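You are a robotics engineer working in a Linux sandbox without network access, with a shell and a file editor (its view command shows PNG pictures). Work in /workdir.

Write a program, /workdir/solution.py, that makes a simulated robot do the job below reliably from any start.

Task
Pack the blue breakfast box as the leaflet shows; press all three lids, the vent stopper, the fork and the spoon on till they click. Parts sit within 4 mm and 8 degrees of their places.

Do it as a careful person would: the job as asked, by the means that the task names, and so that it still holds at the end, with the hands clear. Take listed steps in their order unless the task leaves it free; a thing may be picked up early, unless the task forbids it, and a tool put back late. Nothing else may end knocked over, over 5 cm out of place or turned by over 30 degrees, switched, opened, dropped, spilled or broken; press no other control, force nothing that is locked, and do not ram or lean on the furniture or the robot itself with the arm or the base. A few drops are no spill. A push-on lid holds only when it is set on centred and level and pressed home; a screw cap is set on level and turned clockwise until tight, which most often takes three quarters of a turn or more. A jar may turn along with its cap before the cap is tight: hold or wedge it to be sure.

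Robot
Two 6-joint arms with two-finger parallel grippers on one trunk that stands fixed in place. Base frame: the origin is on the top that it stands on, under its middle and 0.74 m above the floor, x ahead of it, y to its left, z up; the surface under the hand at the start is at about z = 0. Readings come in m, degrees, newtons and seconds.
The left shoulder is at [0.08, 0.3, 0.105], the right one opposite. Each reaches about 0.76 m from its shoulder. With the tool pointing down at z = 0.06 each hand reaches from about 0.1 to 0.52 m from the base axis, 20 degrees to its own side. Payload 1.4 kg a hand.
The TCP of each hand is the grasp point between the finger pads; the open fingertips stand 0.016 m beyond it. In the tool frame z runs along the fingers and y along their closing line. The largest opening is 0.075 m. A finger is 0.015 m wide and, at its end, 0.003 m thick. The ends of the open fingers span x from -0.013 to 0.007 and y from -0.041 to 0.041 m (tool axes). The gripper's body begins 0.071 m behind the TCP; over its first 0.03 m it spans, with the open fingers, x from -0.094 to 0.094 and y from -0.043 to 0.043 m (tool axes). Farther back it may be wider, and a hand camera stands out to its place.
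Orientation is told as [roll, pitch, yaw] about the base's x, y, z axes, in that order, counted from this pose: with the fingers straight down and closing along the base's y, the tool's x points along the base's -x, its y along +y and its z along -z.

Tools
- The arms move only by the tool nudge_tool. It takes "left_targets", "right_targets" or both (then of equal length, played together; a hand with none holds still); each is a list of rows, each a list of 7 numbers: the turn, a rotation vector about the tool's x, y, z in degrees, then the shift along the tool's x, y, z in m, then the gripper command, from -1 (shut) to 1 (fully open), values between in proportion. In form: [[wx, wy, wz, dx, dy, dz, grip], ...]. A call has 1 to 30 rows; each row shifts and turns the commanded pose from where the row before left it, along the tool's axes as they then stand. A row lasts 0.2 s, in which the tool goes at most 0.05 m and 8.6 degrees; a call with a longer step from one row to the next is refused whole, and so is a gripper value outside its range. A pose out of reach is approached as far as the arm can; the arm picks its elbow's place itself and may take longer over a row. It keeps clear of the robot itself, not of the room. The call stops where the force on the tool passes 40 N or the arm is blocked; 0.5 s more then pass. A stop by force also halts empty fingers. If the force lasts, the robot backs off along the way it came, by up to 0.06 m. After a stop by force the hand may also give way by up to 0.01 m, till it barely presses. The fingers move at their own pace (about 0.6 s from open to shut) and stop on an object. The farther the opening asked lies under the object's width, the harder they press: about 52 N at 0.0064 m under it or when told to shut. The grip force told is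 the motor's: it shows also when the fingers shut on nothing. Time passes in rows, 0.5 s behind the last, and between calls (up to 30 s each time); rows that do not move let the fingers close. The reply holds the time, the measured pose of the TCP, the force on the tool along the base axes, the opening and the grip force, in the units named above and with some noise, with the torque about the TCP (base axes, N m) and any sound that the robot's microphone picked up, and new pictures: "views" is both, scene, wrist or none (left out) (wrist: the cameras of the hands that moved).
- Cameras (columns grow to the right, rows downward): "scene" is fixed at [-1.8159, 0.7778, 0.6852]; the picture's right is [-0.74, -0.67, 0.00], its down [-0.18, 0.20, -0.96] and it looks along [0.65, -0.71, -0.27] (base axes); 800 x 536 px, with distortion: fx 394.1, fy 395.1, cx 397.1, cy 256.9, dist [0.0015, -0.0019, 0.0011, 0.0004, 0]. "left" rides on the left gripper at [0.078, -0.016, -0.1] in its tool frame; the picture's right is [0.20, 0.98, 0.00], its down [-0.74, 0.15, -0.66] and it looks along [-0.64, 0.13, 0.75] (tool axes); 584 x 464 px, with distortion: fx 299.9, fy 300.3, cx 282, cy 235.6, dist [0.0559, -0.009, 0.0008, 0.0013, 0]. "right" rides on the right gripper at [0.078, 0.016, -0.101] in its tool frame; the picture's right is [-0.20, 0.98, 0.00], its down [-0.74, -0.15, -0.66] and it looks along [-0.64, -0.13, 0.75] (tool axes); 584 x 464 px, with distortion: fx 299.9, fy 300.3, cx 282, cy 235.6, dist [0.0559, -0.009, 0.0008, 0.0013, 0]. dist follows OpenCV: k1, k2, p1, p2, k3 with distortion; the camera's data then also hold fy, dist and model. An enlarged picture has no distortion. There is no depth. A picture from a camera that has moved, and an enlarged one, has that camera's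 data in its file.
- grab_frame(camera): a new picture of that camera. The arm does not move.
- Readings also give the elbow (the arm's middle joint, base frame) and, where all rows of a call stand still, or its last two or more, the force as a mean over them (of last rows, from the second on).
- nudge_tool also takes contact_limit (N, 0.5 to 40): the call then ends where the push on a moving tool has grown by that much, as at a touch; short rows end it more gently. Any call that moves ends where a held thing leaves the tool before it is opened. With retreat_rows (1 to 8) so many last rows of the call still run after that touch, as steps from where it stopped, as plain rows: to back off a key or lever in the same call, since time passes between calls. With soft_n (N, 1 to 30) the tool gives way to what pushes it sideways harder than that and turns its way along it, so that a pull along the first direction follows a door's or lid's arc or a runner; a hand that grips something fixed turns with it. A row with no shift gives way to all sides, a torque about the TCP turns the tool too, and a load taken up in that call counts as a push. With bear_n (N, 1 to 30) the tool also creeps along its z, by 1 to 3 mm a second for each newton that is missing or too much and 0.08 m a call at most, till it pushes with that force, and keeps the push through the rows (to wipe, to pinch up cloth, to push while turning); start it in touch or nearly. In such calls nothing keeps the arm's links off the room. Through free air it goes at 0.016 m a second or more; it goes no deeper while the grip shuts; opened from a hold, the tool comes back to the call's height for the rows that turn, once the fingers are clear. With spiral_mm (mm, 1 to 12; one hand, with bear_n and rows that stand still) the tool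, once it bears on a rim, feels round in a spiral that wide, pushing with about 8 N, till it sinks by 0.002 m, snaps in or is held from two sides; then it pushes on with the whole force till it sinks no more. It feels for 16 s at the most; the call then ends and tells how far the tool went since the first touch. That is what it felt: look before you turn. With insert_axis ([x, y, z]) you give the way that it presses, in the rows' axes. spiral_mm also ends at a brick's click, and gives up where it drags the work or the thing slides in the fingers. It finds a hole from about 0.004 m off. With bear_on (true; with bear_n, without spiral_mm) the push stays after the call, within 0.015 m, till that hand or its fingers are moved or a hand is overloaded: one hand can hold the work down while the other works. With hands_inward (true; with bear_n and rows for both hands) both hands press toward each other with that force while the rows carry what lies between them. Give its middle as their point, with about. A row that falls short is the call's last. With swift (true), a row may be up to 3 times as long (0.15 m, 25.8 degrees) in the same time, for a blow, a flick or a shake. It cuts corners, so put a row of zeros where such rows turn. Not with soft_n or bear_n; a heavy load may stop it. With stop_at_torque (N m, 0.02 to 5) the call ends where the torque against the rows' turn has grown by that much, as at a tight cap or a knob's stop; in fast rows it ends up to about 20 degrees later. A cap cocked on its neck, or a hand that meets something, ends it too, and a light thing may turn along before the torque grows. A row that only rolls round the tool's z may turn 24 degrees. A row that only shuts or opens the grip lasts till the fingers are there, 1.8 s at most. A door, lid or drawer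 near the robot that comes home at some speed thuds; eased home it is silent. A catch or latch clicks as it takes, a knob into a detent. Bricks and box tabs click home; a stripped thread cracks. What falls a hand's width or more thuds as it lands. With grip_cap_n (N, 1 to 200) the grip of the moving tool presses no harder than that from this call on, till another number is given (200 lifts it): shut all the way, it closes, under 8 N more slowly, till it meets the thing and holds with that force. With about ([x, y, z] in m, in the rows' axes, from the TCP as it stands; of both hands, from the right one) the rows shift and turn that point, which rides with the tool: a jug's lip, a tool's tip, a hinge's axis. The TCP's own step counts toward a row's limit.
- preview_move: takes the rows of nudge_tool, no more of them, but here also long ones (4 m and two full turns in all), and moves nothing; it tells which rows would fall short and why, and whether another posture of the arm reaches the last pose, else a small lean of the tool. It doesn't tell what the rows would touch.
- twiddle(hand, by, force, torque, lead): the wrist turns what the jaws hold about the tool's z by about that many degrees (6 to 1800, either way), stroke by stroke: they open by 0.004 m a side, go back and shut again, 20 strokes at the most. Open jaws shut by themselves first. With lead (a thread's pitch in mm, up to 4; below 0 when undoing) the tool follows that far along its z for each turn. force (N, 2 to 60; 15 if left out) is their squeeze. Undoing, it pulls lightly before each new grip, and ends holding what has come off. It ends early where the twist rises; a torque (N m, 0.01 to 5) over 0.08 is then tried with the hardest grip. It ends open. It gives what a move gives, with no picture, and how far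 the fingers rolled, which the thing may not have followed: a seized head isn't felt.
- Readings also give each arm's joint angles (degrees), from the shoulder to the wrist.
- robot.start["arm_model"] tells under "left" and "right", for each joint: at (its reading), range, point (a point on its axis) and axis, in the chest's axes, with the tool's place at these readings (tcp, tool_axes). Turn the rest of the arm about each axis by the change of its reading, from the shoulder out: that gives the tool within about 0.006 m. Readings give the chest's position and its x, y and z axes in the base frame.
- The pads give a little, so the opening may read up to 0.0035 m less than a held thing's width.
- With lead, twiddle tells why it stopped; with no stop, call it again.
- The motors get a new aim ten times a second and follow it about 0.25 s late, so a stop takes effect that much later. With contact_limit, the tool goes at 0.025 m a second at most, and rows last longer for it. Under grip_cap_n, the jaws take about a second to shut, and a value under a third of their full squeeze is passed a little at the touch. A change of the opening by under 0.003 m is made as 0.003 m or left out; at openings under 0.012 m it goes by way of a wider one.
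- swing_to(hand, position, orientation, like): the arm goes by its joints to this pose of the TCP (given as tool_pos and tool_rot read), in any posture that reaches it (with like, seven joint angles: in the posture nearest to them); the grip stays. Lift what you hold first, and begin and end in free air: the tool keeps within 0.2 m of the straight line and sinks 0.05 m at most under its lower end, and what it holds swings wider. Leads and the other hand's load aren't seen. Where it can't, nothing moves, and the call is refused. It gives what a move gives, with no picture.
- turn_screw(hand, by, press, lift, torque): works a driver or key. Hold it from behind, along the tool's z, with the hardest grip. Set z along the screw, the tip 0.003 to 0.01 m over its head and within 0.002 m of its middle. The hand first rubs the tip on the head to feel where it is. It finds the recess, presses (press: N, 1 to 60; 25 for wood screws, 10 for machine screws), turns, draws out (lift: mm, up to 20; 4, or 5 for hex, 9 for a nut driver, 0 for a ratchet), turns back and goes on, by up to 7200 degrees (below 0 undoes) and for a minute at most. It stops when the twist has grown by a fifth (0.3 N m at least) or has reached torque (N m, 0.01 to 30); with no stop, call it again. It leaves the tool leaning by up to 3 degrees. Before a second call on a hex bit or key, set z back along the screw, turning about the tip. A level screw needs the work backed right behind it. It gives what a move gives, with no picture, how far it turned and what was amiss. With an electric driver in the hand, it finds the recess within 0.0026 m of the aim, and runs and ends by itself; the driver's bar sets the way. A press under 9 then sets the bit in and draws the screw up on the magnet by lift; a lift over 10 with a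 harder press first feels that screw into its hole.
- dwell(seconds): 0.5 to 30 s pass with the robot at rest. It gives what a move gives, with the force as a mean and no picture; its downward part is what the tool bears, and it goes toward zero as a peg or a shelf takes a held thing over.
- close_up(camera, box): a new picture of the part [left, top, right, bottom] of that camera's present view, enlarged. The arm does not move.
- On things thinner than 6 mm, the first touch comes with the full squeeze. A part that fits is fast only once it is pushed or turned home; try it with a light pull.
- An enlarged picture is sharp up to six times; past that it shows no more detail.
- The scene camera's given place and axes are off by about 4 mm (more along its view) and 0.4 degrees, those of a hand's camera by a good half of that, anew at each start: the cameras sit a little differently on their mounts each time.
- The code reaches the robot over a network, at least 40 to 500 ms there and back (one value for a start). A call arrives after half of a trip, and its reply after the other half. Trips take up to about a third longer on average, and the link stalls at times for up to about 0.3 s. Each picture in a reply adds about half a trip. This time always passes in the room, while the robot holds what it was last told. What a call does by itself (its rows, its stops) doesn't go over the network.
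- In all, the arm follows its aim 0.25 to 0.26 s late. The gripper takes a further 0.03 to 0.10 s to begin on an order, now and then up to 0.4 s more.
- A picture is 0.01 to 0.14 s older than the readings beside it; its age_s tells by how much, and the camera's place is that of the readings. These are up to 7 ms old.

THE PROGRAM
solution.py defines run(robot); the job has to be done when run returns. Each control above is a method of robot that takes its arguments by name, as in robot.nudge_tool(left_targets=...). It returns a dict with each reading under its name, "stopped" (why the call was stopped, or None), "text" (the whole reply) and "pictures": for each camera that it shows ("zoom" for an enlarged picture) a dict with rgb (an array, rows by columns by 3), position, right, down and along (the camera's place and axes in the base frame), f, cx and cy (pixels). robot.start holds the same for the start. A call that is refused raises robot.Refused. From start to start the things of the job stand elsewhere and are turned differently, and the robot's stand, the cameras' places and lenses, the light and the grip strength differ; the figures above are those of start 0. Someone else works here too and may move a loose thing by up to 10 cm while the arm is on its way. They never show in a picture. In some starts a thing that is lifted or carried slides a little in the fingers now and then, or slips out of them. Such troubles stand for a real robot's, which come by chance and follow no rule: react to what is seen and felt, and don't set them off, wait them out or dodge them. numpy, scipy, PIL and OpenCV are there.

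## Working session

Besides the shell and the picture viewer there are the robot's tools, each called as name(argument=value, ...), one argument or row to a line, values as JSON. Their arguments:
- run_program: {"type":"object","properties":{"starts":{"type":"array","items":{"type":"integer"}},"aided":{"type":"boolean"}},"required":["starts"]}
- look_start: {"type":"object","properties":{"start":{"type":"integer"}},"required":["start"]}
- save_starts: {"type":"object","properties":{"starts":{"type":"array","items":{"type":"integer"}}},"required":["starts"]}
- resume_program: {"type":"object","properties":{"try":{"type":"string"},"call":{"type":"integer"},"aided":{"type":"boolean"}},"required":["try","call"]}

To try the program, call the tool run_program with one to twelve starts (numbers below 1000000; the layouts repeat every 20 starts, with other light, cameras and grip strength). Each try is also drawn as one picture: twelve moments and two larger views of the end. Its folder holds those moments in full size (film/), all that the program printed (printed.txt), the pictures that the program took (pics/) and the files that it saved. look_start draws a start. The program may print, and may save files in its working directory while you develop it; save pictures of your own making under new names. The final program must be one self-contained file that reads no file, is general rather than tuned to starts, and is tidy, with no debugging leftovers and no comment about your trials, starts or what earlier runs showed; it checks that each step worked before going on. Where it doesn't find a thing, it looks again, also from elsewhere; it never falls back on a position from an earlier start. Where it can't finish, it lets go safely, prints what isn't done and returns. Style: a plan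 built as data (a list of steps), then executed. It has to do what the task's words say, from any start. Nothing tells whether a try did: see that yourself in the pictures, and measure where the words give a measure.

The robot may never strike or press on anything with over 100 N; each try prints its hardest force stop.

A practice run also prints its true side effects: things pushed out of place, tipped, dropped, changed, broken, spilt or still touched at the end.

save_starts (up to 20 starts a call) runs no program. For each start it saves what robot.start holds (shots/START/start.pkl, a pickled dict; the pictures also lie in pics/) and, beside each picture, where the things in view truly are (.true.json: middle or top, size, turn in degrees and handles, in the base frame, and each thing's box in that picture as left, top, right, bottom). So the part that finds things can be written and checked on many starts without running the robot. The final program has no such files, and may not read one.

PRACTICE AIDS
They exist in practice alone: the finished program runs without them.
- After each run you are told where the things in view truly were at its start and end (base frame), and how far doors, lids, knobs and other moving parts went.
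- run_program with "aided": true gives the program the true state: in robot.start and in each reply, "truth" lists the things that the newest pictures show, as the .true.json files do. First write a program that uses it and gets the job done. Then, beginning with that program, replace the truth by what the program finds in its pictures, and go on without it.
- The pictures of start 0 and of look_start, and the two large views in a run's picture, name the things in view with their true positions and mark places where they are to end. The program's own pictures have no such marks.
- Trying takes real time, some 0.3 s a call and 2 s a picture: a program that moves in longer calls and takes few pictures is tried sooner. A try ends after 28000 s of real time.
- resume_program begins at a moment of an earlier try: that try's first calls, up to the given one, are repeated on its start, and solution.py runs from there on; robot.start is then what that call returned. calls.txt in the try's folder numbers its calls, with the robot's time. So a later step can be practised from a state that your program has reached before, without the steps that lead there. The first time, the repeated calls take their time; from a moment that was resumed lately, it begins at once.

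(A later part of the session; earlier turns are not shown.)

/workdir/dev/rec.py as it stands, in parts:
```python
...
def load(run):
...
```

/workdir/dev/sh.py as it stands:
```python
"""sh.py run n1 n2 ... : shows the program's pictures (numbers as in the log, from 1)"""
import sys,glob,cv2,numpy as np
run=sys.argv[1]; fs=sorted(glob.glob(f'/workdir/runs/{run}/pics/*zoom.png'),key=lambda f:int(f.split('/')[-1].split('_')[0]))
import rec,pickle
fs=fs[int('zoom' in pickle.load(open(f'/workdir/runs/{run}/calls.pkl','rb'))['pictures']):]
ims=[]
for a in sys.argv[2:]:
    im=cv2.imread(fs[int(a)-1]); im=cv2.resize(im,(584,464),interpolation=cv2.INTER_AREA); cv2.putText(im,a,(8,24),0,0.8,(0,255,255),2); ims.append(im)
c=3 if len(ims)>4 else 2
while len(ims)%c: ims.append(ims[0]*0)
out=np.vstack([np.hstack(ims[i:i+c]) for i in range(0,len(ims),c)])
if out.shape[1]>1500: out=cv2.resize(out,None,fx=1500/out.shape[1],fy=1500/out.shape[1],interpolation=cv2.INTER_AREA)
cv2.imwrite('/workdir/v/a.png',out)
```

run_program(
  starts=[219,220,221,222,223,224,225,226,227,228,229,235],
)

```text
start 219: the program ran to its end; ended at 1002 s after 530 calls; force stops 0; side effects: none; picture: runs/083_start219/film.png
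truly, at the start (base frame, m): blue breakfast box middle [0.296, -0.055, 0.028], turned -79.0 degrees; long divider middle [0.404, 0.128, 0.033], turned -90.0 degrees; short divider middle [0.259, 0.13, 0.033], turned 0.0 degrees; green dip pot middle [0.406, 0.242, 0.028], turned -62.0 degrees; red dip pot middle [0.234, 0.295, 0.028], turned -90.0 degrees; toasted sandwich middle [0.434, 0.345, 0.026], turned 129.0 degrees; toasted sandwich middle [0.268, 0.378, 0.026], turned 150.0 degrees; red pot lid middle [0.503, 0.238, 0.013], turned -25.0 degrees; box lid middle [0.394, -0.314, 0.026], turned -92.0 degrees; orange vent stopper middle [0.154, -0.143, 0.009], turned 83.0 degrees; orange fork middle [0.225, -0.29, 0.023], turned -92.0 degrees; orange spoon middle [0.285, -0.292, 0.023], turned -92.0 degrees; grey packing board middle [0.344, 0.235, 0.013], turned -90.0 degrees; black packing board middle [0.333, -0.341, 0.009], turned -92.0 degrees; leaflet middle [0.596, -0.06, 0.133], turned -90.0 degrees; napkin middle [0.326, -0.62, 0.024], its own corners [[0.333, -0.635, 0.001], [0.389, -0.701, 0.005], [0.402, -0.629, 0.031], [0.207, -0.533, 0.003]], 23% lying open
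truly, at the end (base frame, m): blue breakfast box middle [0.296, -0.057, 0.028], turned -80.0 degrees; long divider middle [0.3, -0.079, 0.027], turned -79.0 degrees; green dip pot middle [0.336, -0.107, 0.022], turned -123.0 degrees; toasted sandwich middle [0.262, -0.026, 0.02], turned 100.0 degrees; toasted sandwich middle [0.315, -0.016, 0.02], turned 101.0 degrees; red pot lid middle [0.277, -0.118, 0.037], turned -31.0 degrees; box lid middle [0.296, -0.057, 0.064], turned -80.0 degrees; orange vent stopper middle [0.309, -0.13, 0.063], turned 32.0 degrees; orange fork middle [0.253, -0.065, 0.068], turned -80.0 degrees; orange spoon middle [0.338, -0.049, 0.068], turned -79.0 degrees; napkin middle [0.326, -0.62, 0.024], its own corners [[0.333, -0.635, 0.001], [0.389, -0.701, 0.005], [0.402, -0.629, 0.031], [0.207, -0.533, 0.003]], 23% lying open; black packing board middle [0.333, -0.341, 0.009], turned -92.0 degrees; grey packing board middle [0.344, 0.235, 0.013], turned -90.0 degrees

start 220: the program ran to its end; ended at 1047 s after 525 calls; force stops 0; side effects: none; picture: runs/083_start220/film.png
truly, at the start (base frame, m): blue breakfast box middle [0.306, -0.043, 0.028], turned -97.0 degrees; long divider middle [0.404, 0.128, 0.033], turned -90.0 degrees; short divider middle [0.259, 0.13, 0.033], turned 0.0 degrees; green dip pot middle [0.135, 0.151, 0.018], turned -166.0 degrees; toasted sandwich middle [0.501, 0.359, 0.024], turned -55.0 degrees; toasted sandwich middle [0.173, 0.007, 0.016], turned -111.0 degrees; red pot lid middle [0.291, 0.379, 0.015], turned -117.0 degrees; box lid middle [0.461, -0.399, 0.026], turned -171.0 degrees; orange fork middle [0.234, -0.309, 0.023], turned -90.0 degrees; orange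 spoon middle [0.294, -0.308, 0.023], turned -90.0 degrees; black packing board middle [0.344, -0.355, 0.009], turned -90.0 degrees; grey packing board middle [0.344, 0.235, 0.013], turned -90.0 degrees; leaflet middle [0.609, -0.066, 0.133], turned -91.0 degrees; napkin middle [0.326, -0.62, 0.024], its own corners [[0.333, -0.635, 0.001], [0.389, -0.701, 0.005], [0.402, -0.629, 0.031], [0.207, -0.533, 0.003]], 23% lying open; black parts board middle [0.384, 0.25, -0.271], turned -90.0 degrees; blue cooling board middle [0.384, -0.37, -0.264], turned -90.0 degrees
truly, at the end (base frame, m): blue breakfast box middle [0.306, -0.046, 0.028], turned -96.0 degrees; long divider middle [0.303, -0.068, 0.027], turned -96.0 degrees; toasted sandwich middle [0.283, -0.005, 0.02], turned 84.0 degrees; red pot lid middle [0.267, -0.101, 0.037], turned 116.0 degrees; box lid middle [0.306, -0.046, 0.064], turned -96.0 degrees; orange vent stopper middle [0.298, -0.119, 0.063], turned -153.0 degrees; orange fork middle [0.263, -0.041, 0.068], turned -96.0 degrees; orange spoon middle [0.349, -0.05, 0.068], turned -96.0 degrees; napkin middle [0.326, -0.62, 0.024], its own corners [[0.333, -0.635, 0.001], [0.389, -0.701, 0.005], [0.402, -0.629, 0.031], [0.207, -0.533, 0.003]], 23% lying open; black packing board middle [0.344, -0.355, 0.009], turned -90.0 degrees; grey packing board middle [0.344, 0.235, 0.013], turned -90.0 degrees

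start 221: the program ran to its end; ended at 1132 s after 641 calls; force stops 0; side effects: none; picture: runs/083_start221/film.png
truly, at the start (base frame, m): blue breakfast box middle [0.326, 0.015, 0.028], turned -97.0 degrees; long divider middle [0.404, 0.228, 0.033], turned -90.0 degrees; short divider middle [0.259, 0.23, 0.033], turned 0.0 degrees; green dip pot middle [0.24, 0.146, 0.021], turned -1.0 degrees; red dip pot middle [0.234, 0.395, 0.028], turned -90.0 degrees; toasted sandwich middle [0.159, 0.455, 0.016], turned -91.0 degrees; toasted sandwich middle [0.519, 0.322, 0.021], turned -109.0 degrees; green pot lid middle [0.314, 0.31, 0.015], turned -90.0 degrees; red pot lid middle [0.144, 0.194, 0.005], turned 165.0 degrees; box lid middle [0.404, -0.225, 0.026], turned -90.0 degrees; orange fork middle [0.234, -0.209, 0.023], turned -90.0 degrees; orange spoon middle [0.294, -0.208, 0.023], turned -90.0 degrees; grey packing board middle [0.344, 0.335, 0.013], turned -90.0 degrees; black packing board middle [0.344, -0.255, 0.009], turned -90.0 degrees; napkin middle [0.326, -0.52, 0.024], its own corners [[0.333, -0.535, 0.001], [0.389, -0.601, 0.005], [0.402, -0.529, 0.031], [0.207, -0.433, 0.003]], 23% lying open; leaflet middle [0.596, 0.04, 0.133], turned -90.0 degrees
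truly, at the end (base frame, m): blue breakfast box middle [0.325, 0.014, 0.028], turned -97.0 degrees; long divider middle [0.323, -0.007, 0.027], turned -97.0 degrees; toasted sandwich middle [0.301, 0.055, 0.02], turned 83.0 degrees; green pot lid middle [0.349, -0.048, 0.037], turned -37.0 degrees; box lid middle [0.325, 0.014, 0.064], turned -97.0 degrees; orange vent stopper middle [0.316, -0.059, 0.063], turned 111.0 degrees; orange fork middle [0.283, 0.02, 0.068], turned -97.0 degrees; orange spoon middle [0.368, 0.009, 0.068], turned -97.0 degrees; napkin middle [0.326, -0.52, 0.024], its own corners [[0.333, -0.535, 0.001], [0.389, -0.601, 0.005], [0.402, -0.529, 0.031], [0.207, -0.433, 0.003]], 23% lying open; grey packing board middle [0.344, 0.335, 0.013], turned -90.0 degrees; black packing board middle [0.344, -0.255, 0.009], turned -90.0 degrees

start 222: the program ran to its end; ended at 991 s after 545 calls; force stops 0; side effects: lunch sandwich1 broken; picture: runs/083_start222/film.png
truly, at the start (base frame, m): blue breakfast box middle [0.327, -0.044, 0.028], turned -98.0 degrees; long divider middle [0.404, 0.128, 0.033], turned -90.0 degrees; short divider middle [0.259, 0.13, 0.033], turned 0.0 degrees; green dip pot middle [0.151, 0.164, 0.018], turned 115.0 degrees; red dip pot middle [0.234, 0.295, 0.028], turned -90.0 degrees; toasted sandwich middle [0.34, 0.293, 0.026], turned 19.0 degrees; toasted sandwich middle [0.181, 0.005, 0.016], turned -160.0 degrees; green pot lid middle [0.314, 0.21, 0.015], turned -90.0 degrees; red pot lid middle [0.332, 0.384, 0.015], turned -77.0 degrees; box lid middle [0.381, -0.314, 0.026], turned -94.0 degrees; orange fork middle [0.212, -0.285, 0.023], turned -94.0 degrees; orange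 spoon middle [0.272, -0.289, 0.023], turned -94.0 degrees; grey packing board middle [0.344, 0.235, 0.013], turned -90.0 degrees; black packing board middle [0.319, -0.339, 0.009], turned -94.0 degrees; leaflet middle [0.6, -0.051, 0.133], turned -90.0 degrees; napkin middle [0.326, -0.62, 0.024], its own corners [[0.333, -0.635, 0.001], [0.389, -0.701, 0.005], [0.402, -0.629, 0.031], [0.207, -0.533, 0.003]], 23% lying open
truly, at the end (base frame, m): blue breakfast box middle [0.327, -0.045, 0.028], turned -98.0 degrees; long divider middle [0.323, -0.067, 0.027], turned -98.0 degrees; toasted sandwich middle [0.306, -0.004, 0.02], turned -98.0 degrees; red pot lid middle [0.289, -0.096, 0.037], turned 170.0 degrees; box lid middle [0.327, -0.045, 0.064], turned -98.0 degrees; orange vent stopper middle [0.316, -0.118, 0.063], turned -121.0 degrees; orange fork middle [0.284, -0.038, 0.068], turned -98.0 degrees; orange spoon middle [0.369, -0.05, 0.068], turned -98.0 degrees; napkin middle [0.326, -0.62, 0.024], its own corners [[0.333, -0.635, 0.001], [0.389, -0.701, 0.005], [0.402, -0.629, 0.031], [0.207, -0.533, 0.003]], 23% lying open; black packing board middle [0.319, -0.339, 0.009], turned -94.0 degrees; grey packing board middle [0.344, 0.235, 0.013], turned -90.0 degrees

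start 223: the program ran to its end; ended at 1120 s after 547 calls; force stops 0; side effects: none; picture: runs/083_start223/film.png
truly, at the start (base frame, m): blue breakfast box middle [0.281, -0.025, 0.028], turned -107.0 degrees; long divider middle [0.354, 0.178, 0.033], turned -90.0 degrees; short divider middle [0.209, 0.18, 0.033], turned 0.0 degrees; green dip pot middle [0.382, 0.473, 0.021], turned 175.0 degrees; red dip pot middle [0.184, 0.345, 0.028], turned -90.0 degrees; toasted sandwich middle [0.405, 0.367, 0.026], turned -7.0 degrees; toasted sandwich middle [0.373, 0.291, 0.026], turned -170.0 degrees; green pot lid middle [0.264, 0.26, 0.015], turned -90.0 degrees; red pot lid middle [0.131, 0.182, 0.012], turned 78.0 degrees; box lid middle [0.342, -0.275, 0.026], turned -88.0 degrees; orange vent stopper middle [0.131, -0.12, 0.009], turned 8.0 degrees; orange fork middle [0.172, -0.264, 0.023], turned -88.0 degrees; orange spoon middle [0.232, -0.262, 0.023], turned -88.0 degrees; grey packing board middle [0.294, 0.285, 0.013], turned -90.0 degrees; black packing board middle [0.283, -0.307, 0.009], turned -88.0 degrees; leaflet middle [0.566, -0.034, 0.133], turned -91.0 degrees
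truly, at the end (base frame, m): blue breakfast box middle [0.281, -0.029, 0.028], turned -107.0 degrees; long divider middle [0.274, -0.05, 0.027], turned -107.0 degrees; green dip pot middle [0.293, -0.093, 0.022], turned 27.0 degrees; toasted sandwich middle [0.265, 0.013, 0.02], turned -107.0 degrees; toasted sandwich middle [0.318, -0.002, 0.02], turned -107.0 degrees; box lid middle [0.281, -0.029, 0.064], turned -107.0 degrees; orange vent stopper middle [0.259, -0.099, 0.063], turned 52.0 degrees; orange fork middle [0.24, -0.016, 0.068], turned -107.0 degrees; orange spoon middle [0.322, -0.041, 0.068], turned -107.0 degrees; napkin middle [0.276, -0.57, 0.024], its own corners [[0.283, -0.585, 0.001], [0.339, -0.651, 0.005], [0.352, -0.579, 0.031], [0.157, -0.483, 0.003]], 23% lying open; black packing board middle [0.283, -0.307, 0.009], turned -88.0 degrees; grey packing board middle [0.294, 0.285, 0.013], turned -90.0 degrees

start 224: the program ran to its end; ended at 1208 s after 714 calls; force stops 0; side effects: none; picture: runs/083_start224/film.png
truly, at the start (base frame, m): blue breakfast box middle [0.322, 0.031, 0.028], turned -73.0 degrees; long divider middle [0.404, 0.228, 0.033], turned -90.0 degrees; red dip pot middle [0.234, 0.395, 0.028], turned -90.0 degrees; toasted sandwich middle [0.451, 0.381, 0.026], turned -62.0 degrees; toasted sandwich middle [0.306, 0.483, 0.026], turned -41.0 degrees; green pot lid middle [0.314, 0.31, 0.015], turned -90.0 degrees; red pot lid middle [0.019, 0.147, 0.005], turned 150.0 degrees; box lid middle [0.404, -0.225, 0.026], turned -90.0 degrees; orange vent stopper middle [0.446, -0.073, 0.009], turned -44.0 degrees; orange fork middle [0.234, -0.209, 0.023], turned -90.0 degrees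; orange spoon middle [0.294, -0.208, 0.023], turned -90.0 degrees; grey packing board middle [0.344, 0.335, 0.013], turned -90.0 degrees; black packing board middle [0.344, -0.255, 0.009], turned -90.0 degrees; napkin middle [0.326, -0.52, 0.024], its own corners [[0.333, -0.535, 0.001], [0.389, -0.601, 0.005], [0.402, -0.529, 0.031], [0.207, -0.433, 0.003]], 23% lying open; leaflet middle [0.617, 0.02, 0.133], turned -91.0 degrees; blue cooling board middle [0.384, -0.27, -0.264], turned -90.0 degrees
truly, at the end (base frame, m): blue breakfast box middle [0.324, 0.029, 0.028], turned -72.0 degrees; long divider middle [0.33, 0.007, 0.027], turned -73.0 degrees; toasted sandwich middle [0.337, 0.072, 0.02], turned 108.0 degrees; toasted sandwich middle [0.287, 0.056, 0.02], turned -72.0 degrees; green pot lid middle [0.37, -0.017, 0.037], turned -148.0 degrees; box lid middle [0.324, 0.029, 0.064], turned -73.0 degrees; orange vent stopper middle [0.346, -0.042, 0.063], turned -122.0 degrees; orange fork middle [0.283, 0.016, 0.068], turned -72.0 degrees; orange spoon middle [0.365, 0.042, 0.068], turned -72.0 degrees; napkin middle [0.326, -0.52, 0.024], its own corners [[0.333, -0.535, 0.001], [0.389, -0.601, 0.005], [0.402, -0.529, 0.031], [0.207, -0.433, 0.003]], 23% lying open; grey packing board middle [0.344, 0.335, 0.013], turned -90.0 degrees; black packing board middle [0.344, -0.255, 0.009], turned -90.0 degrees

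start 225: the program ran to its end; ended at 1030 s after 517 calls; force stops 0; side effects: none; picture: runs/083_start225/film.png
truly, at the start (base frame, m): blue breakfast box middle [0.341, -0.057, 0.028], turned -98.0 degrees; long divider middle [0.404, 0.128, 0.033], turned -90.0 degrees; short divider middle [0.259, 0.13, 0.033], turned 0.0 degrees; green dip pot middle [0.385, 0.295, 0.028], turned -43.0 degrees; red dip pot middle [0.234, 0.295, 0.028], turned -90.0 degrees; toasted sandwich middle [0.484, 0.338, 0.026], turned 50.0 degrees; toasted sandwich middle [0.334, 0.4, 0.023], turned -78.0 degrees; green pot lid middle [0.314, 0.21, 0.015], turned -90.0 degrees; red pot lid middle [0.134, 0.182, 0.005], turned -126.0 degrees; box lid middle [0.378, -0.319, 0.026], turned -88.0 degrees; orange fork middle [0.207, -0.31, 0.023], turned -88.0 degrees; orange spoon middle [0.267, -0.307, 0.023], turned -88.0 degrees; grey packing board middle [0.344, 0.235, 0.013], turned -90.0 degrees; black packing board middle [0.319, -0.352, 0.009], turned -88.0 degrees; leaflet middle [0.607, -0.068, 0.133], turned -87.0 degrees; napkin middle [0.326, -0.62, 0.024], its own corners [[0.333, -0.635, 0.001], [0.389, -0.701, 0.005], [0.402, -0.629, 0.031], [0.207, -0.533, 0.003]], 23% lying open
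truly, at the end (base frame, m): blue breakfast box middle [0.342, -0.057, 0.028], turned -98.0 degrees; long divider middle [0.34, -0.079, 0.027], turned -98.0 degrees; green dip pot middle [0.364, -0.12, 0.022], turned -64.0 degrees; toasted sandwich middle [0.374, -0.024, 0.02], turned -98.0 degrees; toasted sandwich middle [0.32, -0.018, 0.02], turned 82.0 degrees; box lid middle [0.342, -0.057, 0.064], turned -98.0 degrees; orange vent stopper middle [0.332, -0.131, 0.063], turned 85.0 degrees; orange fork middle [0.299, -0.051, 0.068], turned -98.0 degrees; orange spoon middle [0.385, -0.063, 0.068], turned -98.0 degrees; napkin middle [0.326, -0.62, 0.024], its own corners [[0.333, -0.635, 0.001], [0.389, -0.701, 0.005], [0.402, -0.629, 0.031], [0.207, -0.533, 0.003]], 23% lying open; black packing board middle [0.319, -0.352, 0.009], turned -88.0 degrees; grey packing board middle [0.344, 0.235, 0.013], turned -90.0 degrees

start 226: the program ran to its end; ended at 847 s after 521 calls; force stops 0; side effects: none; picture: runs/083_start226/film.png
truly, at the start (base frame, m): blue breakfast box middle [0.286, 0.203, 0.028], turned -90.0 degrees; long divider middle [0.354, 0.378, 0.033], turned -90.0 degrees; short divider middle [0.209, 0.38, 0.033], turned 0.0 degrees; green dip pot middle [0.101, 0.532, 0.018], turned 6.0 degrees; red dip pot middle [0.184, 0.545, 0.028], turned -90.0 degrees; toasted sandwich middle [0.461, 0.559, 0.023], turned 127.0 degrees; toasted sandwich middle [0.358, 0.567, 0.026], turned -105.0 degrees; green pot lid middle [0.264, 0.46, 0.015], turned -90.0 degrees; red pot lid middle [0.397, 0.431, 0.015], turned -2.0 degrees; box lid middle [0.391, -0.117, 0.026], turned 167.0 degrees; orange fork middle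 [0.172, -0.039, 0.023], turned -93.0 degrees; orange spoon middle [0.231, -0.042, 0.023], turned -93.0 degrees; napkin middle [0.276, -0.37, 0.024], its own corners [[0.283, -0.385, 0.001], [0.339, -0.451, 0.005], [0.352, -0.379, 0.031], [0.157, -0.283, 0.003]], 23% lying open; grey packing board middle [0.294, 0.485, 0.013], turned -90.0 degrees; black packing board middle [0.279, -0.091, 0.009], turned -93.0 degrees; toast triangle middle [0.315, -0.219, -0.235], turned 0.0 degrees
truly, at the end (base frame, m): blue breakfast box middle [0.286, 0.203, 0.028], turned -89.0 degrees; long divider middle [0.286, 0.181, 0.027], turned -89.0 degrees; short divider middle [0.286, 0.146, 0.027], turned -89.0 degrees; green dip pot middle [0.317, 0.145, 0.022], turned 23.0 degrees; red dip pot middle [0.256, 0.145, 0.022], turned 117.0 degrees; toasted sandwich middle [0.313, 0.24, 0.02], turned 91.0 degrees; toasted sandwich middle [0.258, 0.239, 0.02], turned 91.0 degrees; green pot lid middle [0.317, 0.145, 0.037], turned 119.0 degrees; box lid middle [0.286, 0.203, 0.064], turned -89.0 degrees; orange vent stopper middle [0.287, 0.129, 0.063], turned 59.0 degrees; orange fork middle [0.243, 0.203, 0.068], turned -89.0 degrees; orange spoon middle [0.329, 0.204, 0.068], turned -89.0 degrees; grey packing board middle [0.294, 0.485, 0.013], turned -90.0 degrees; napkin middle [0.276, -0.37, 0.024], its own corners [[0.283, -0.385, 0.001], [0.339, -0.451, 0.005], [0.352, -0.379, 0.031], [0.157, -0.283, 0.003]], 23% lying open

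start 227: the program ran to its end; ended at 914 s after 548 calls; force stops 0; side effects: none; picture: runs/083_start227/film.png
truly, at the start (base frame, m): blue breakfast box middle [0.305, 0.029, 0.028], turned -91.0 degrees; long divider middle [0.404, 0.228, 0.033], turned -90.0 degrees; green dip pot middle [0.436, 0.117, 0.018], turned 69.0 degrees; red dip pot middle [0.234, 0.395, 0.028], turned -90.0 degrees; toasted sandwich middle [0.404, 0.295, 0.026], turned -135.0 degrees; toasted sandwich middle [0.344, 0.469, 0.026], turned -10.0 degrees; green pot lid middle [0.314, 0.31, 0.015], turned -90.0 degrees; red pot lid middle [0.039, 0.113, 0.005], turned -37.0 degrees; box lid middle [0.404, -0.225, 0.026], turned -90.0 degrees; orange fork middle [0.234, -0.209, 0.023], turned -90.0 degrees; orange spoon middle [0.294, -0.208, 0.023], turned -90.0 degrees; grey packing board middle [0.344, 0.335, 0.013], turned -90.0 degrees; black packing board middle [0.344, -0.255, 0.009], turned -90.0 degrees; napkin middle [0.326, -0.52, 0.024], its own corners [[0.333, -0.535, 0.001], [0.389, -0.601, 0.005], [0.402, -0.529, 0.031], [0.207, -0.433, 0.003]], 23% lying open; leaflet middle [0.609, 0.065, 0.133], turned -89.0 degrees
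truly, at the end (base frame, m): blue breakfast box middle [0.306, 0.03, 0.028], turned -92.0 degrees; long divider middle [0.304, 0.008, 0.027], turned -92.0 degrees; green dip pot middle [0.334, -0.028, 0.022], turned 81.0 degrees; toasted sandwich middle [0.334, 0.067, 0.02], turned 89.0 degrees; toasted sandwich middle [0.279, 0.069, 0.02], turned -91.0 degrees; green pot lid middle [0.334, -0.028, 0.037], turned -62.0 degrees; box lid middle [0.306, 0.03, 0.064], turned -92.0 degrees; orange vent stopper middle [0.303, -0.044, 0.063], turned -3.0 degrees; orange fork middle [0.263, 0.031, 0.068], turned -92.0 degrees; orange spoon middle [0.349, 0.029, 0.068], turned -92.0 degrees; napkin middle [0.326, -0.52, 0.024], its own corners [[0.333, -0.535, 0.001], [0.389, -0.601, 0.005], [0.402, -0.529, 0.031], [0.207, -0.433, 0.003]], 23% lying open; grey packing board middle [0.344, 0.335, 0.013], turned -90.0 degrees; black packing board middle [0.344, -0.255, 0.009], turned -90.0 degrees

start 228: the program ran to its end; ended at 1141 s after 571 calls; force stops 0; side effects: none; picture: runs/083_start228/film.png
truly, at the start (base frame, m): blue breakfast box middle [0.301, -0.072, 0.028], turned -95.0 degrees; long divider middle [0.404, 0.128, 0.033], turned -90.0 degrees; short divider middle [0.259, 0.13, 0.033], turned 0.0 degrees; green dip pot middle [0.385, 0.397, 0.024], turned 157.0 degrees; red dip pot middle [0.234, 0.295, 0.028], turned -90.0 degrees; toasted sandwich middle [0.22, 0.391, 0.025], turned 165.0 degrees; toasted sandwich middle [0.493, 0.198, 0.026], turned 165.0 degrees; green pot lid middle [0.314, 0.21, 0.015], turned -90.0 degrees; red pot lid middle [0.189, 0.091, 0.011], turned 85.0 degrees; box lid middle [0.384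, -0.321, 0.026], turned -91.0 degrees; orange fork middle [0.214, -0.303, 0.023], turned -91.0 degrees; orange spoon middle [0.274, -0.304, 0.023], turned -91.0 degrees; grey packing board middle [0.344, 0.235, 0.013], turned -90.0 degrees; black packing board middle [0.324, -0.351, 0.009], turned -91.0 degrees; leaflet middle [0.596, -0.06, 0.133], turned -90.0 degrees; napkin middle [0.326, -0.62, 0.024], its own corners [[0.333, -0.635, 0.001], [0.389, -0.701, 0.005], [0.402, -0.629, 0.031], [0.207, -0.533, 0.003]], 23% lying open
truly, at the end (base frame, m): blue breakfast box middle [0.3, -0.075, 0.028], turned -94.0 degrees; long divider middle [0.298, -0.096, 0.027], turned -94.0 degrees; green dip pot middle [0.326, -0.135, 0.022], turned 36.0 degrees; toasted sandwich middle [0.329, -0.039, 0.02], turned 86.0 degrees; box lid middle [0.3, -0.075, 0.064], turned -94.0 degrees; orange vent stopper middle [0.294, -0.148, 0.063], turned -24.0 degrees; orange fork middle [0.257, -0.071, 0.068], turned -94.0 degrees; orange spoon middle [0.343, -0.077, 0.068], turned -94.0 degrees; napkin middle [0.326, -0.62, 0.024], its own corners [[0.333, -0.635, 0.001], [0.389, -0.701, 0.005], [0.402, -0.629, 0.031], [0.207, -0.533, 0.003]], 23% lying open; black packing board middle [0.324, -0.351, 0.009], turned -91.0 degrees; grey packing board middle [0.344, 0.235, 0.013], turned -90.0 degrees

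start 229: the program ran to its end; ended at 1176 s after 613 calls; force stops 0; side effects: none; picture: runs/083_start229/film.png
truly, at the start (base frame, m): blue breakfast box middle [0.334, -0.075, 0.028], turned -84.0 degrees; long divider middle [0.404, 0.128, 0.033], turned -90.0 degrees; short divider middle [0.259, 0.13, 0.033], turned 0.0 degrees; green dip pot middle [0.309, 0.071, 0.024], turned 132.0 degrees; red dip pot middle [0.234, 0.295, 0.028], turned -90.0 degrees; toasted sandwich middle [0.139, 0.161, 0.016], turned 44.0 degrees; toasted sandwich middle [0.342, 0.306, 0.026], turned -93.0 degrees; green pot lid middle [0.314, 0.21, 0.015], turned -90.0 degrees; red pot lid middle [0.416, 0.279, 0.015], turned -73.0 degrees; box lid middle [0.404, -0.325, 0.026], turned -90.0 degrees; orange fork middle [0.234, -0.309, 0.023], turned -90.0 degrees; orange spoon middle [0.294, -0.308, 0.023], turned -90.0 degrees; grey packing board middle [0.344, 0.235, 0.013], turned -90.0 degrees; black packing board middle [0.344, -0.355, 0.009], turned -90.0 degrees; leaflet middle [0.612, -0.042, 0.133], turned -88.0 degrees; napkin middle [0.326, -0.62, 0.024], its own corners [[0.333, -0.635, 0.001], [0.389, -0.701, 0.005], [0.402, -0.629, 0.031], [0.207, -0.533, 0.003]], 23% lying open
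truly, at the end (base frame, m): blue breakfast box middle [0.335, -0.077, 0.028], turned -84.0 degrees; long divider middle [0.337, -0.099, 0.027], turned -84.0 degrees; toasted sandwich middle [0.304, -0.044, 0.02], turned -83.0 degrees; red pot lid middle [0.311, -0.137, 0.037], turned 99.0 degrees; box lid middle [0.335, -0.077, 0.064], turned -84.0 degrees; orange vent stopper middle [0.343, -0.151, 0.063], turned 59.0 degrees; orange fork middle [0.292, -0.081, 0.068], turned -84.0 degrees; orange spoon middle [0.378, -0.072, 0.068], turned -84.0 degrees; napkin middle [0.326, -0.62, 0.024], its own corners [[0.333, -0.635, 0.001], [0.389, -0.701, 0.005], [0.402, -0.629, 0.031], [0.207, -0.533, 0.003]], 23% lying open; black packing board middle [0.344, -0.355, 0.009], turned -90.0 degrees; grey packing board middle [0.344, 0.235, 0.013], turned -90.0 degrees

start 235: the program ran to its end; ended at 947 s after 538 calls; force stops 0; side effects: none; picture: runs/083_start235/film.png
truly, at the start (base frame, m): blue breakfast box middle [0.327, 0.06, 0.028], turned -98.0 degrees; long divider middle [0.404, 0.228, 0.033], turned -90.0 degrees; green dip pot middle [0.453, 0.504, 0.023], turned 83.0 degrees; red dip pot middle [0.234, 0.395, 0.028], turned -90.0 degrees; toasted sandwich middle [0.474, 0.351, 0.026], turned -153.0 degrees; toasted sandwich middle [0.166, 0.138, 0.016], turned -100.0 degrees; green pot lid middle [0.314, 0.31, 0.015], turned -90.0 degrees; box lid middle [0.404, -0.225, 0.026], turned -90.0 degrees; orange fork middle [0.234, -0.209, 0.023], turned -90.0 degrees; orange spoon middle [0.294, -0.208, 0.023], turned -90.0 degrees; grey packing board middle [0.344, 0.335, 0.013], turned -90.0 degrees; black packing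 board middle [0.344, -0.255, 0.009], turned -90.0 degrees; napkin middle [0.326, -0.52, 0.024], its own corners [[0.333, -0.535, 0.001], [0.389, -0.601, 0.005], [0.402, -0.529, 0.031], [0.207, -0.433, 0.003]], 23% lying open; leaflet middle [0.609, 0.019, 0.133], turned -91.0 degrees
truly, at the end (base frame, m): blue breakfast box middle [0.327, 0.06, 0.028], turned -98.0 degrees; long divider middle [0.324, 0.039, 0.027], turned -98.0 degrees; green dip pot middle [0.349, -0.002, 0.022], turned -1.0 degrees; toasted sandwich middle [0.305, 0.098, 0.02], turned 82.0 degrees; green pot lid middle [0.349, -0.002, 0.037], turned -24.0 degrees; box lid middle [0.327, 0.06, 0.064], turned -98.0 degrees; orange fork middle [0.285, 0.066, 0.068], turned -97.0 degrees; orange spoon middle [0.37, 0.054, 0.068], turned -98.0 degrees; napkin middle [0.326, -0.52, 0.024], its own corners [[0.333, -0.535, 0.001], [0.389, -0.601, 0.005], [0.402, -0.529, 0.031], [0.207, -0.433, 0.003]], 23% lying open; grey packing board middle [0.344, 0.335, 0.013], turned -90.0 degrees; black packing board middle [0.344, -0.255, 0.009], turned -90.0 degrees
```

```bash
cd /workdir; ./sm runs/083_*; cat runs/083_start222/printed.txt; ls runs/083_start222; grep -n 'STEP' runs/083_start222/log.txt; ./nl 083_start235 | grep -v allows | tail -18
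```

```text
== 083_start219 
#144 green pot (left, 4.6, relay, 0, 0);#237 green pot lid (left, 4, relay, 0, 0);
   
== 083_start220 
#265 first sandwich (left, 5.4, relay, 17, 20);
   
== 083_start221 
#146 green pot (left, 13.5, relay, 15, 0);#179 green pot (right, 11.2, relay, 45, 45);#233 found [100.7 111.5 -0 ] 0.000142;
   
== 083_start222 
#214 green pot lid (left, 4.1, relay, 0, 0);#380 the box lid is not where it was;#384 found [361.8 -363.1 10 ] 0.00325;
   
== 083_start223 
#153 green pot (left, 12.9, relay, 0, 0);#166 the hand is empty;#170 found [319.1 370.7 5.8] 3.62;#177 green pot (left, 11.2, relay, 42, 50);
   
== 083_start224 
#255 red pot lid (right, 8.1, relay, 20, 20);#437 the hand is empty;#441 found [414 212.4 10 ] 0.000671;#459 the hand is empty;#463 found [421.9 210.4 10.1] 0.00174;#556 the stopper is not where it was;#560 found [502.7 5.4 -2.8] 17.2;#569 stopper (left, 11, relay, 15, 45);
   
== 083_start225 
#142 green pot (left, 3.9, relay, 0, 0);#240 green pot lid (left, 3.8, relay, 0, 0);
   
== 083_start226 
#269 second sandwich (left, 11.6, relay, 8, 19);#322 box lid (left, 8.5, relay, 30, 30);
   
== 083_start227 
#182 red pot lid (right, 4.9, relay, 10, 10);
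   
== 083_start228 
#229 green pot lid (left, 3.9, relay, 0, 0);#254 the hand is empty;#260 found [270 80.5 6.5] 23.2;#266 green pot lid (left, 18.8, relay, 29, 40);#290 green pot lid (right, 11.9, relay, 50, 40);
   
== 083_start229 
#110 red pot (left, 3.2, relay, 0, 0);#134 the red pot is not where it was;#144 found [78.5 51.4 0 ] 0;#164 red pot (right, 8.9, relay, 40, 40);#265 red pot lid (left, 4.2, relay, 0, 0);#327 green pot lid (left, 4, relay, 0, 0);
   
== 083_start235 
#173 red pot lid (left, 6.8, relay, 7, 30);#386 stopper (left, 9, relay, 16, 30);
   
calls.pkl
calls.txt
film
film.png
log.txt
pics
printed.txt
solution.py
source.py
state_111.pkl
state_144.pkl
state_176.pkl
state_211.pkl
state_276.pkl
state_315.pkl
state_34.pkl
state_364.pkl
state_366.pkl
state_368.pkl
state_377.pkl
state_428.pkl
state_477.pkl
state_510.pkl
state_72.pkl
33:#34/16 STEP long divider
81:#72/28 STEP short divider
130:#111/40 STEP red pot
176:#144/49 STEP green pot
223:#176/58 STEP red pot lid
283:#211/67 STEP green pot lid
368:#276/78 STEP first sandwich
422:#315/89 STEP second sandwich
485:#364/98 STEP red pot lid
490:#366/99 STEP green pot lid
495:#368/100 STEP first sandwich
508:#377/103 STEP box lid
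573:#428/119 STEP stopper
637:#477/131 STEP fork
687:#510/140 STEP spoon
#336/101 STEP box lid
#336/101 carry box lid ('right', 2.3, '', 10, 10)
#371/110 pressed True [0 0 -0.1 -1.3 1.4 -0.4]
#376/111 STEP stopper
#384/114 orient stopper 11 m0.47 s282 90 m0.92 s341 180 m0.33 s370 44 m0.45 s307
#386/114 carry stopper ('left', 9, 'relay', 16, 30)
#412/119 orient stopper 0.000162 m0.32 s280 90 m0.50 s282 180 m0.29 s379 44 m0.91 s300
#412/119 carry stopper ('left', 4, '', 17, 30)
#442/127 pressed True [0.7 1.8 -0.7 0.1 0.2 0.8]
#447/128 seated [0 0 0 -0.1 -0.2 0] est(72.6 -1.2 63.5 0)
#447/128 STEP fork
#447/128 carry fork ('right', 2.8, '', 10, 10)
#497/136 pressed True [-0.1 -0.3 -0.4 1 -0.6 0.2]
#502/137 seated [0 0 0.7 0.4 0.5 0.2] est(-0.8 -43.8 68.7 0.7)
#502/137 STEP spoon
#502/137 carry spoon ('right', 4.1, '', 20, 20)
#532/145 pressed True [-0.1 -0.5 -0.2 0.6 -0.3 0.6]
#537/146 seated [0 -0.1 0.5 -1.8 0 -0.2] est(-3.2 41.6 68.3 0.6)
```

```bash
cd /workdir; ./lg 083_start222 276 377 175 | grep -v allows
```

```text
#276/78 sight box [0 0 0.3 -1.3 -0.2 0] m1.00 s249
#276/78 sight green pot lid [0 0 0 0.1 -0.2 0.7] m1.00 s301
#276/78 seated [0 0 0 -0.7 0.3 0.7] est(57.7 29.8 37.9 0)
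#276/78 STEP first sandwich
#276/78 carry first sandwich ('left', 2, '', 0, 0)
 .277 r n16 [169.1 -529.9 221.1] F [0 0 -3] w74.7 g0 
 .278 l n13 [337.4 292 106.1] F [4 -0 1] w74.7 g0 
#279/79 sight first sandwich [0 0 0.1 0.8 0.1 0.8] m0.79 s264
 .280 l n5 grip=2 [340.7 293.5 70 ] F [3 -0 1] w55.9 g0 
#281/80 sight first sandwich [0 0 0 0.8 -0.5 0.3] m0.82 s259
 .282 l n2 cont=15 [340.2 293.1 62 ] F [1 1 1] w55.9 g0 
 .283 l n3 cont=15 [341.4 292.1 49.7] F [0 1 2] w55.9 g0 
#283/80 down 0.988 [0 -0.2 0 -0.7 -0.9 -1] [0 0 0]
 .284 l n1 [341.4 292 49 ] F [0 0 0] w40.3 g1 
 .285 l n1 [341.4 292 49 ] F [0 0 0] w40.3 g1 
 .286 l n20 [341.8 293.1 61 ] F [0 -0 -1] w40.3 g1 
 .287 l n4 [341.8 293.8 106.4] F [-1 -0 -2] w40.3 g1 
 .288 l n25 [304.1 -3.3 114.1] F [-2 1 -0] w40.3 g1 
 .290 r n19 [274.7 -252.1 190.8] F [1 2 1] w74.7 g0 
 .291 l n1 [304.1 -3.3 114 ] F [-1 1 -1] w40.3 g1 
#292/81 sight box [0.1 0 -0.2 -0.1 -1 -0.3] m1.00 s397
#293/82 watcher box [-0.1 -0.2 0.1 -0.3 -0.2 -0.7] m0.86 s529
#293/82 held first sandwich [-0.1 0.4 0.1 0.1 -0.1 1.2] m0.83 s336
#293/82 slid? [-0.1 0.4 0.1 0.1 -0.1 1.2] m0.83 s336
#293/82 sight box [0.1 0.1 0 -0.1 0.1 0.2] m0.92 s926
#293/82 at est(-38.4 -28 88.5 0)
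 .294 l n3 cont=15 [304.5 -4.1 98 ] F [2 -4 0] w40.3 g1 
 .295 l n9 cont=15 [305.5 -3.2 55.7] F [1 -1 1] w40.3 g1 
#296/83 sight box [0.1 0 0.2 1.2 -0.2 -0.1] m0.93 s446
#297/84 watcher box [0 -0.2 0.2 0.9 -0.1 -0.9] m0.84 s555 m0.84 s552 m0.83 s555 m0.85 s552
#297/84 held first sandwich [0 -0.4 0 -0.4 0 -0.3] m0.99 s206
#297/84 sight box [0 -0.1 0 0.1 -0.1 -0.3] m0.87 s997
#297/84 at est(-38.4 -26.8 30.9 0)
 .298 l n1 cont=15 [304.5 -4.7 50 ] F [-3 5 -1] w40.3 g2 
 .299 l n1 cont=15 [304.9 -5.3 49.9] F [-0 -0 -0] w40.3 g1 
 .300 l n1 cont=15 [305 -4.6 45 ] F [1 -1 1] w40.3 g1 
#301/85 sight box [0.1 0 -0.1 -0.9 -0.6 0] m0.91 s415
#302/86 watcher box [0.2 -0.2 0.1 0 -1 -0.8] m0.89 s478
#302/86 held first sandwich [0 -0.4 0 -0.2 0 -0.2] m0.99 s181
#302/86 sight box [0 0 0 0 0 -0.1] m0.86 s894
#302/86 at est(-37.6 -26.2 20.3 0.2)
#302/86 down 1.02 -0.195 -0.193
 .303 l n1 [305.1 -4.9 45.1] F [-2 3 0] w47 g0 
 .304 l n6 [305.5 -5.1 105 ] F [-5 6 -3] w47 g0 
 .306 r n19 [170 -532.6 215.8] F [-1 3 -3] w74.7 g0 
 .307 l n11 [275.9 -20.7 165.6] F [1 -3 2] w75.1 g0 
#308/87 sight box [-0.1 -0.1 -0.2 -0.4 0.3 0.7] m1.00 s412
#308/87 sight first sandwich [0 0 0.3 -2.1 0.7 0.3] m0.40 s269
#308/87 seated [0 0 0.3 -0.4 -1.5 0.3] est(-37.9 -28.5 20.8 0.3)
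 .310 l n36 [304.3 -8.1 169.9] F [-1 1 -1] w75.1 g0 
#311/88 sight box [-0.1 0.3 0.4 2.1 1.4 -0.7] m1.00 s413
#311/88 sight first sandwich [0 0.1 0.2 -1 0.1 0.3] m0.33 s282
 .314 l n34 [246.1 21 237.8] F [-1 1 -1] w75.1 g0 
#315/89 sight box [-0.1 0 -0.4 -1.6 -1.1 0.1] m1.00 s618
#315/89 sight first sandwich [0 0 0.2 -0.3 -0.4 -0.2] m0.72 s195
#315/89 seated [0 0 0.2 0.1 -1.7 -0.3] est(-37.4 -28.7 20.2 0.2)
#315/89 STEP second sandwich
 .316 l n28 [169.2 533.8 217.6] F [0 2 2] w75.1 g0 
#317/89 carry second sandwich ('right', 2.4, '', 0, 0)
 .319 r n26 [166.7 9.1 103.5] F [-0 -2 -0] w74.7 g0 
#320/90 sight second sandwich [0 -0.1 -0.2 0.8 0.6 0.8] m0.94 s264
 .321 r n6 grip=2 [168.1 11.8 59.2] F [-0 -0 -0] w55.9 g0 
#322/91 sight second sandwich [0 -0.1 0.1 -1 -0.1 0.5] m0.91 s256
 .323 r n1 cont=15 [166.6 10 54.9] F [1 1 -0] w55.9 g0 
 .324 r n3 cont=15 [166.6 10.1 41.9] F [1 2 1] w55.9 g0 
#324/91 down 0.42 [0 -0.1 0.2 0.1 -0.1 -0.4] [0 0 0]
 .325 r n1 [167.2 9.9 41.6] F [0 1 -1] w41.4 g2 
 .326 r n1 [167.2 9.9 41.6] F [-0 0 0] w41.1 g1 
 .327 r n1 [167.2 9.9 41.6] F [-1 -1 -0] w56.2 g0 
 .328 r n1 cont=15 [166.3 10.4 41.9] F [-1 -5 -2] w56.2 g0 
 .329 r n1 [166.4 10.6 42.1] F [0 -0 -0] w38.9 g2 
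 .330 r n1 [166.4 10.6 42.1] F [-0 0 -0] w38.9 g2 
 .331 r n20 [165.9 10.9 55.2] F [-0 -1 -1] w38.9 g2 
 .332 r n4 [166.1 10.5 100.3] F [-0 0 -3] w38.9 g2 
 .346 r n34 [355.2 -16 111.5] F [-4 -4 -3] w38.9 g2 
 .347 l n19 [173.7 133.7 187.2] F [1 1 2] w75.1 g0 
 .348 r n1 [355.3 -15.8 111.6] F [-2 -3 -2] w38.9 g2 
#349/92 sight box [0 0 0.1 -0.7 2.1 0.5] m1.00 s185
#350/93 watcher box [0 0 -0.1 0.3 1.1 0.4] m0.93 s305
#350/93 held second sandwich [-0.1 -0.2 -0.1 0.8 0.4 0.9] m0.98 s400
#350/93 sight box [0.1 0 -0.1 0 -0.3 0.4] m0.97 s493
#350/93 at est(-35 26.4 85.4 0.1)
 .351 r n3 cont=15 [356.7 -12.5 101.1] F [2 2 0] w38.9 g2 
 .352 r n10 cont=15 [355.9 -14.1 57.3] F [5 4 -0] w38.9 g2 
#353/94 sight box [-0.1 0 0 0.5 0.8 0.5] m1.00 s347
#354/95 watcher box [-0.1 0.1 -0.1 0.8 1.5 1] m0.93 s310
#354/95 held second sandwich [0 0 0 -0.1 0 -0.1] m0.95 s210
#354/95 sight box [-0.1 0 -0.1 0 0 0.1] m0.96 s657
#354/95 at est(-35.3 27 30.6 -0.1)
 .355 r n1 cont=15 [357.3 -12.2 53.6] F [-5 -5 -1] w38.9 g2 
 .356 r n1 cont=15 [355.6 -11.5 49.1] F [2 1 0] w38.9 g2 
 .357 r n1 cont=15 [355.7 -12 47.3] F [1 1 -0] w38.9 g2 
#358/96 sight box [-0.2 0 0.1 -0.8 0.4 -0.3] m1.00 s307
#359/97 watcher box [-0.2 -0.1 -0.1 -0.1 1.9 0.8] m0.89 s283
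#359/97 held second sandwich [0 0 0 0 0 0] m1.00 s185
#359/97 sight box [0 0 0 0.1 0.3 -0.1] m0.95 s598
#359/97 at est(-36.5 27.5 21.1 -0.1)
#359/97 down 1.19 0.606 0.612
 .360 r n1 [355.5 -12.5 47.5] F [0 -0 -1] w45.9 g0 
 .361 r n6 [357.2 -11 110.5] F [-4 -6 -3] w45.9 g0 
 .362 l n20 [168.1 530.7 218.8] F [-1 -2 -4] w75.1 g0 
 .363 r n10 [305.6 31.7 151.6] F [-1 -3 -2] w74.7 g0 
#364/98 sight box [0.1 -0.1 -0.1 0.4 -2.2 -0.2] m1.00 s438
#364/98 sight second sandwich [0 0 -0.3 0.2 0.3 0.2] m0.91 s279
#364/98 seated [0 0 -0.3 -0.7 -0.6 0.2] est(-36.8 27.6 20.7 -0.4)
#364/98 STEP red pot lid
 .365 r n5 [257 -49.6 179.7] F [1 4 1] w74.7 g0 
#366/99 sight box [0 0 0 -0.2 0.6 0.2] m1.00 s420
#366/99 sight red pot lid [0 0 0 0 -0.1 0.7] m1.00 s301
#366/99 seated [0 0 0 0.4 2 0.7] est(56 -30.1 37.8 0)
#366/99 STEP green pot lid
 .367 r n7 [298.6 -104.8 154.7] F [1 4 2] w74.7 g0 
#368/100 sight box [0 0 0.1 0.4 -0.2 -0.1] m1.00 s494
#368/100 sight green pot lid [0 0 0.1 0 0.1 0.7] m0.99 s301
#368/100 seated [0 0 0.1 -0.7 0.4 0.7] est(57.6 29.8 37.9 0)
#368/100 STEP first sandwich
 .369 r n5 [276 21.3 166.3] F [-2 -4 -4] w74.7 g0 
#370/101 sight box [0 0 -0.1 -0.3 0.3 -0.4] m1.00 s346
#370/101 sight first sandwich [0 0 0.2 0.2 0.4 0.2] m0.43 s269
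#370/101 seated [0 0 0.2 -0.3 -1.5 0.2] est(-37.8 -28.5 20.7 0.2)
 .372 r n36 [305.8 8.5 169.4] F [-0 -2 -1] w74.7 g0 
#373/102 sight box [0 0.1 -0.1 1.8 -1.7 -0.4] m1.00 s542
#373/102 sight first sandwich [0 0 0.2 -0.3 -0.3 -0.5] m0.58 s215
#373/102 seated [0 0 0.2 0.1 -1.8 -0.5] est(-37.4 -28.8 20 0.2)
 .376 r n34 [245.1 -21.6 237.6] F [-0 -2 -3] w74.7 g0 
#377/103 sight box [0.1 0 0.3 -1.8 2.7 0.4] m1.00 s520
#377/103 sight first sandwich [0 -0.1 0.1 0.2 0.5 0.2] m0.32 s280
#377/103 STEP box lid
#377/103 carry box lid ('right', 1.3, '', 10, 10)
```

```bash
cd /workdir; ./py - <<'EOF'
import rec,numpy as np
st,calls=rec.load('/workdir/runs/083_start222')
for i,(n,k,r) in enumerate(calls,1):
    if n=='nudge_tool' and (280<=i<=304 or 321<=i<=361):
        h='left' if 'left_targets' in k else 'right'
        print(i,h[0],'t',r['t'],'w',r[h+'_width'],'g',r[h+'_gripper_force'],'cmd %.1f'%((k[h+'_targets'][-1][6]+1)/2*75),r.get('heard'),r['stopped'])
for i,(n,k,r) in enumerate(calls,1):
    if isinstance(r,dict) and r.get('heard'): print(i,r['heard'])
EOF
grep -rl -i 'broken' runs/*/printed.txt runs/*/calls.txt 2>/dev/null | head; tail -3 runs/083_start222/calls.txt | cut -c1-300; ./py sh.py 083_start222 80 81 87 91 92 98 101 104 105
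```

```text
280 l t 561.4 w 0.0559 g 0.0 cmd 56.0 None None
282 l t 562.6 w 0.0559 g 0.0 cmd 56.0 None None
283 l t 563.8 w 0.0559 g 0.0 cmd 56.0 None None
284 l t 565.4 w 0.0403 g 0.7 cmd 38.0 None None
285 l t 566.2 w 0.0403 g 1.4 cmd 38.0 None None
286 l t 570.8 w 0.0403 g 1.1 cmd 38.0 None None
287 l t 572.1 w 0.0403 g 1.1 cmd 38.0 None None
288 l t 577.9 w 0.0403 g 1.3 cmd 38.0 None None
289 r t 586.1 w 0.0747 g 0.0 cmd 75.0 None None
290 r t 587.9 w 0.0747 g 0.1 cmd 75.0 None None
291 l t 588.7 w 0.0403 g 1.4 cmd 38.0 None None
294 l t 590.9 w 0.0403 g 1.3 cmd 38.0 None None
295 l t 593.2 w 0.0403 g 1.0 cmd 38.0 None None
298 l t 594.7 w 0.0403 g 1.6 cmd 38.0 None None
299 l t 595.5 w 0.0403 g 1.2 cmd 38.0 None None
300 l t 596.3 w 0.0403 g 0.9 cmd 38.0 None None
303 l t 598.1 w 0.047 g 0.1 cmd 47.0 None None
304 l t 599.9 w 0.047 g 0.1 cmd 47.0 None None
321 r t 646.8 w 0.0559 g 0.0 cmd 56.0 None None
323 r t 647.8 w 0.0559 g 0.2 cmd 56.0 None None
324 r t 649.0 w 0.0559 g 0.2 cmd 56.0 None None
325 r t 650.5 w 0.0414 g 1.6 cmd 38.0 None None
326 r t 651.3 w 0.0411 g 0.7 cmd 38.0 None None
327 r t 652.3 w 0.0562 g 0.0 cmd 56.0 None None
328 r t 653.1 w 0.0562 g 0.1 cmd 56.0 None None
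329 r t 655.2 w 0.0389 g 2.3 cmd 38.0 None None
330 r t 656.0 w 0.0389 g 2.4 cmd 38.0 None None
331 r t 660.6 w 0.0389 g 2.4 cmd 38.0 None None
332 r t 662.0 w 0.0389 g 1.9 cmd 38.0 None None
345 r t 671.0 w 0.0389 g 2.4 cmd 38.0 None None
346 r t 672.4 w 0.0389 g 1.9 cmd 38.0 None None
347 l t 678.5 w 0.0751 g 0.1 cmd 75.0 None None
348 r t 679.3 w 0.0389 g 2.1 cmd 38.0 None None
351 r t 681.0 w 0.0389 g 2.3 cmd 38.0 None None
352 r t 683.6 w 0.0389 g 1.7 cmd 38.0 None None
355 r t 684.8 w 0.0389 g 2.3 cmd 38.0 None None
356 r t 685.6 w 0.0389 g 2.1 cmd 38.0 None None
357 r t 686.4 w 0.0389 g 1.8 cmd 38.0 None None
360 r t 687.9 w 0.0459 g 0.1 cmd 46.0 None None
361 r t 689.7 w 0.0459 g 0.1 cmd 46.0 None None
205 snap
269 snap
422 snap
470 snap
504 snap
537 snap
543 979.9 s close_up
544 986.7 s nudge_tool
545 991.3 s nudge_tool
```

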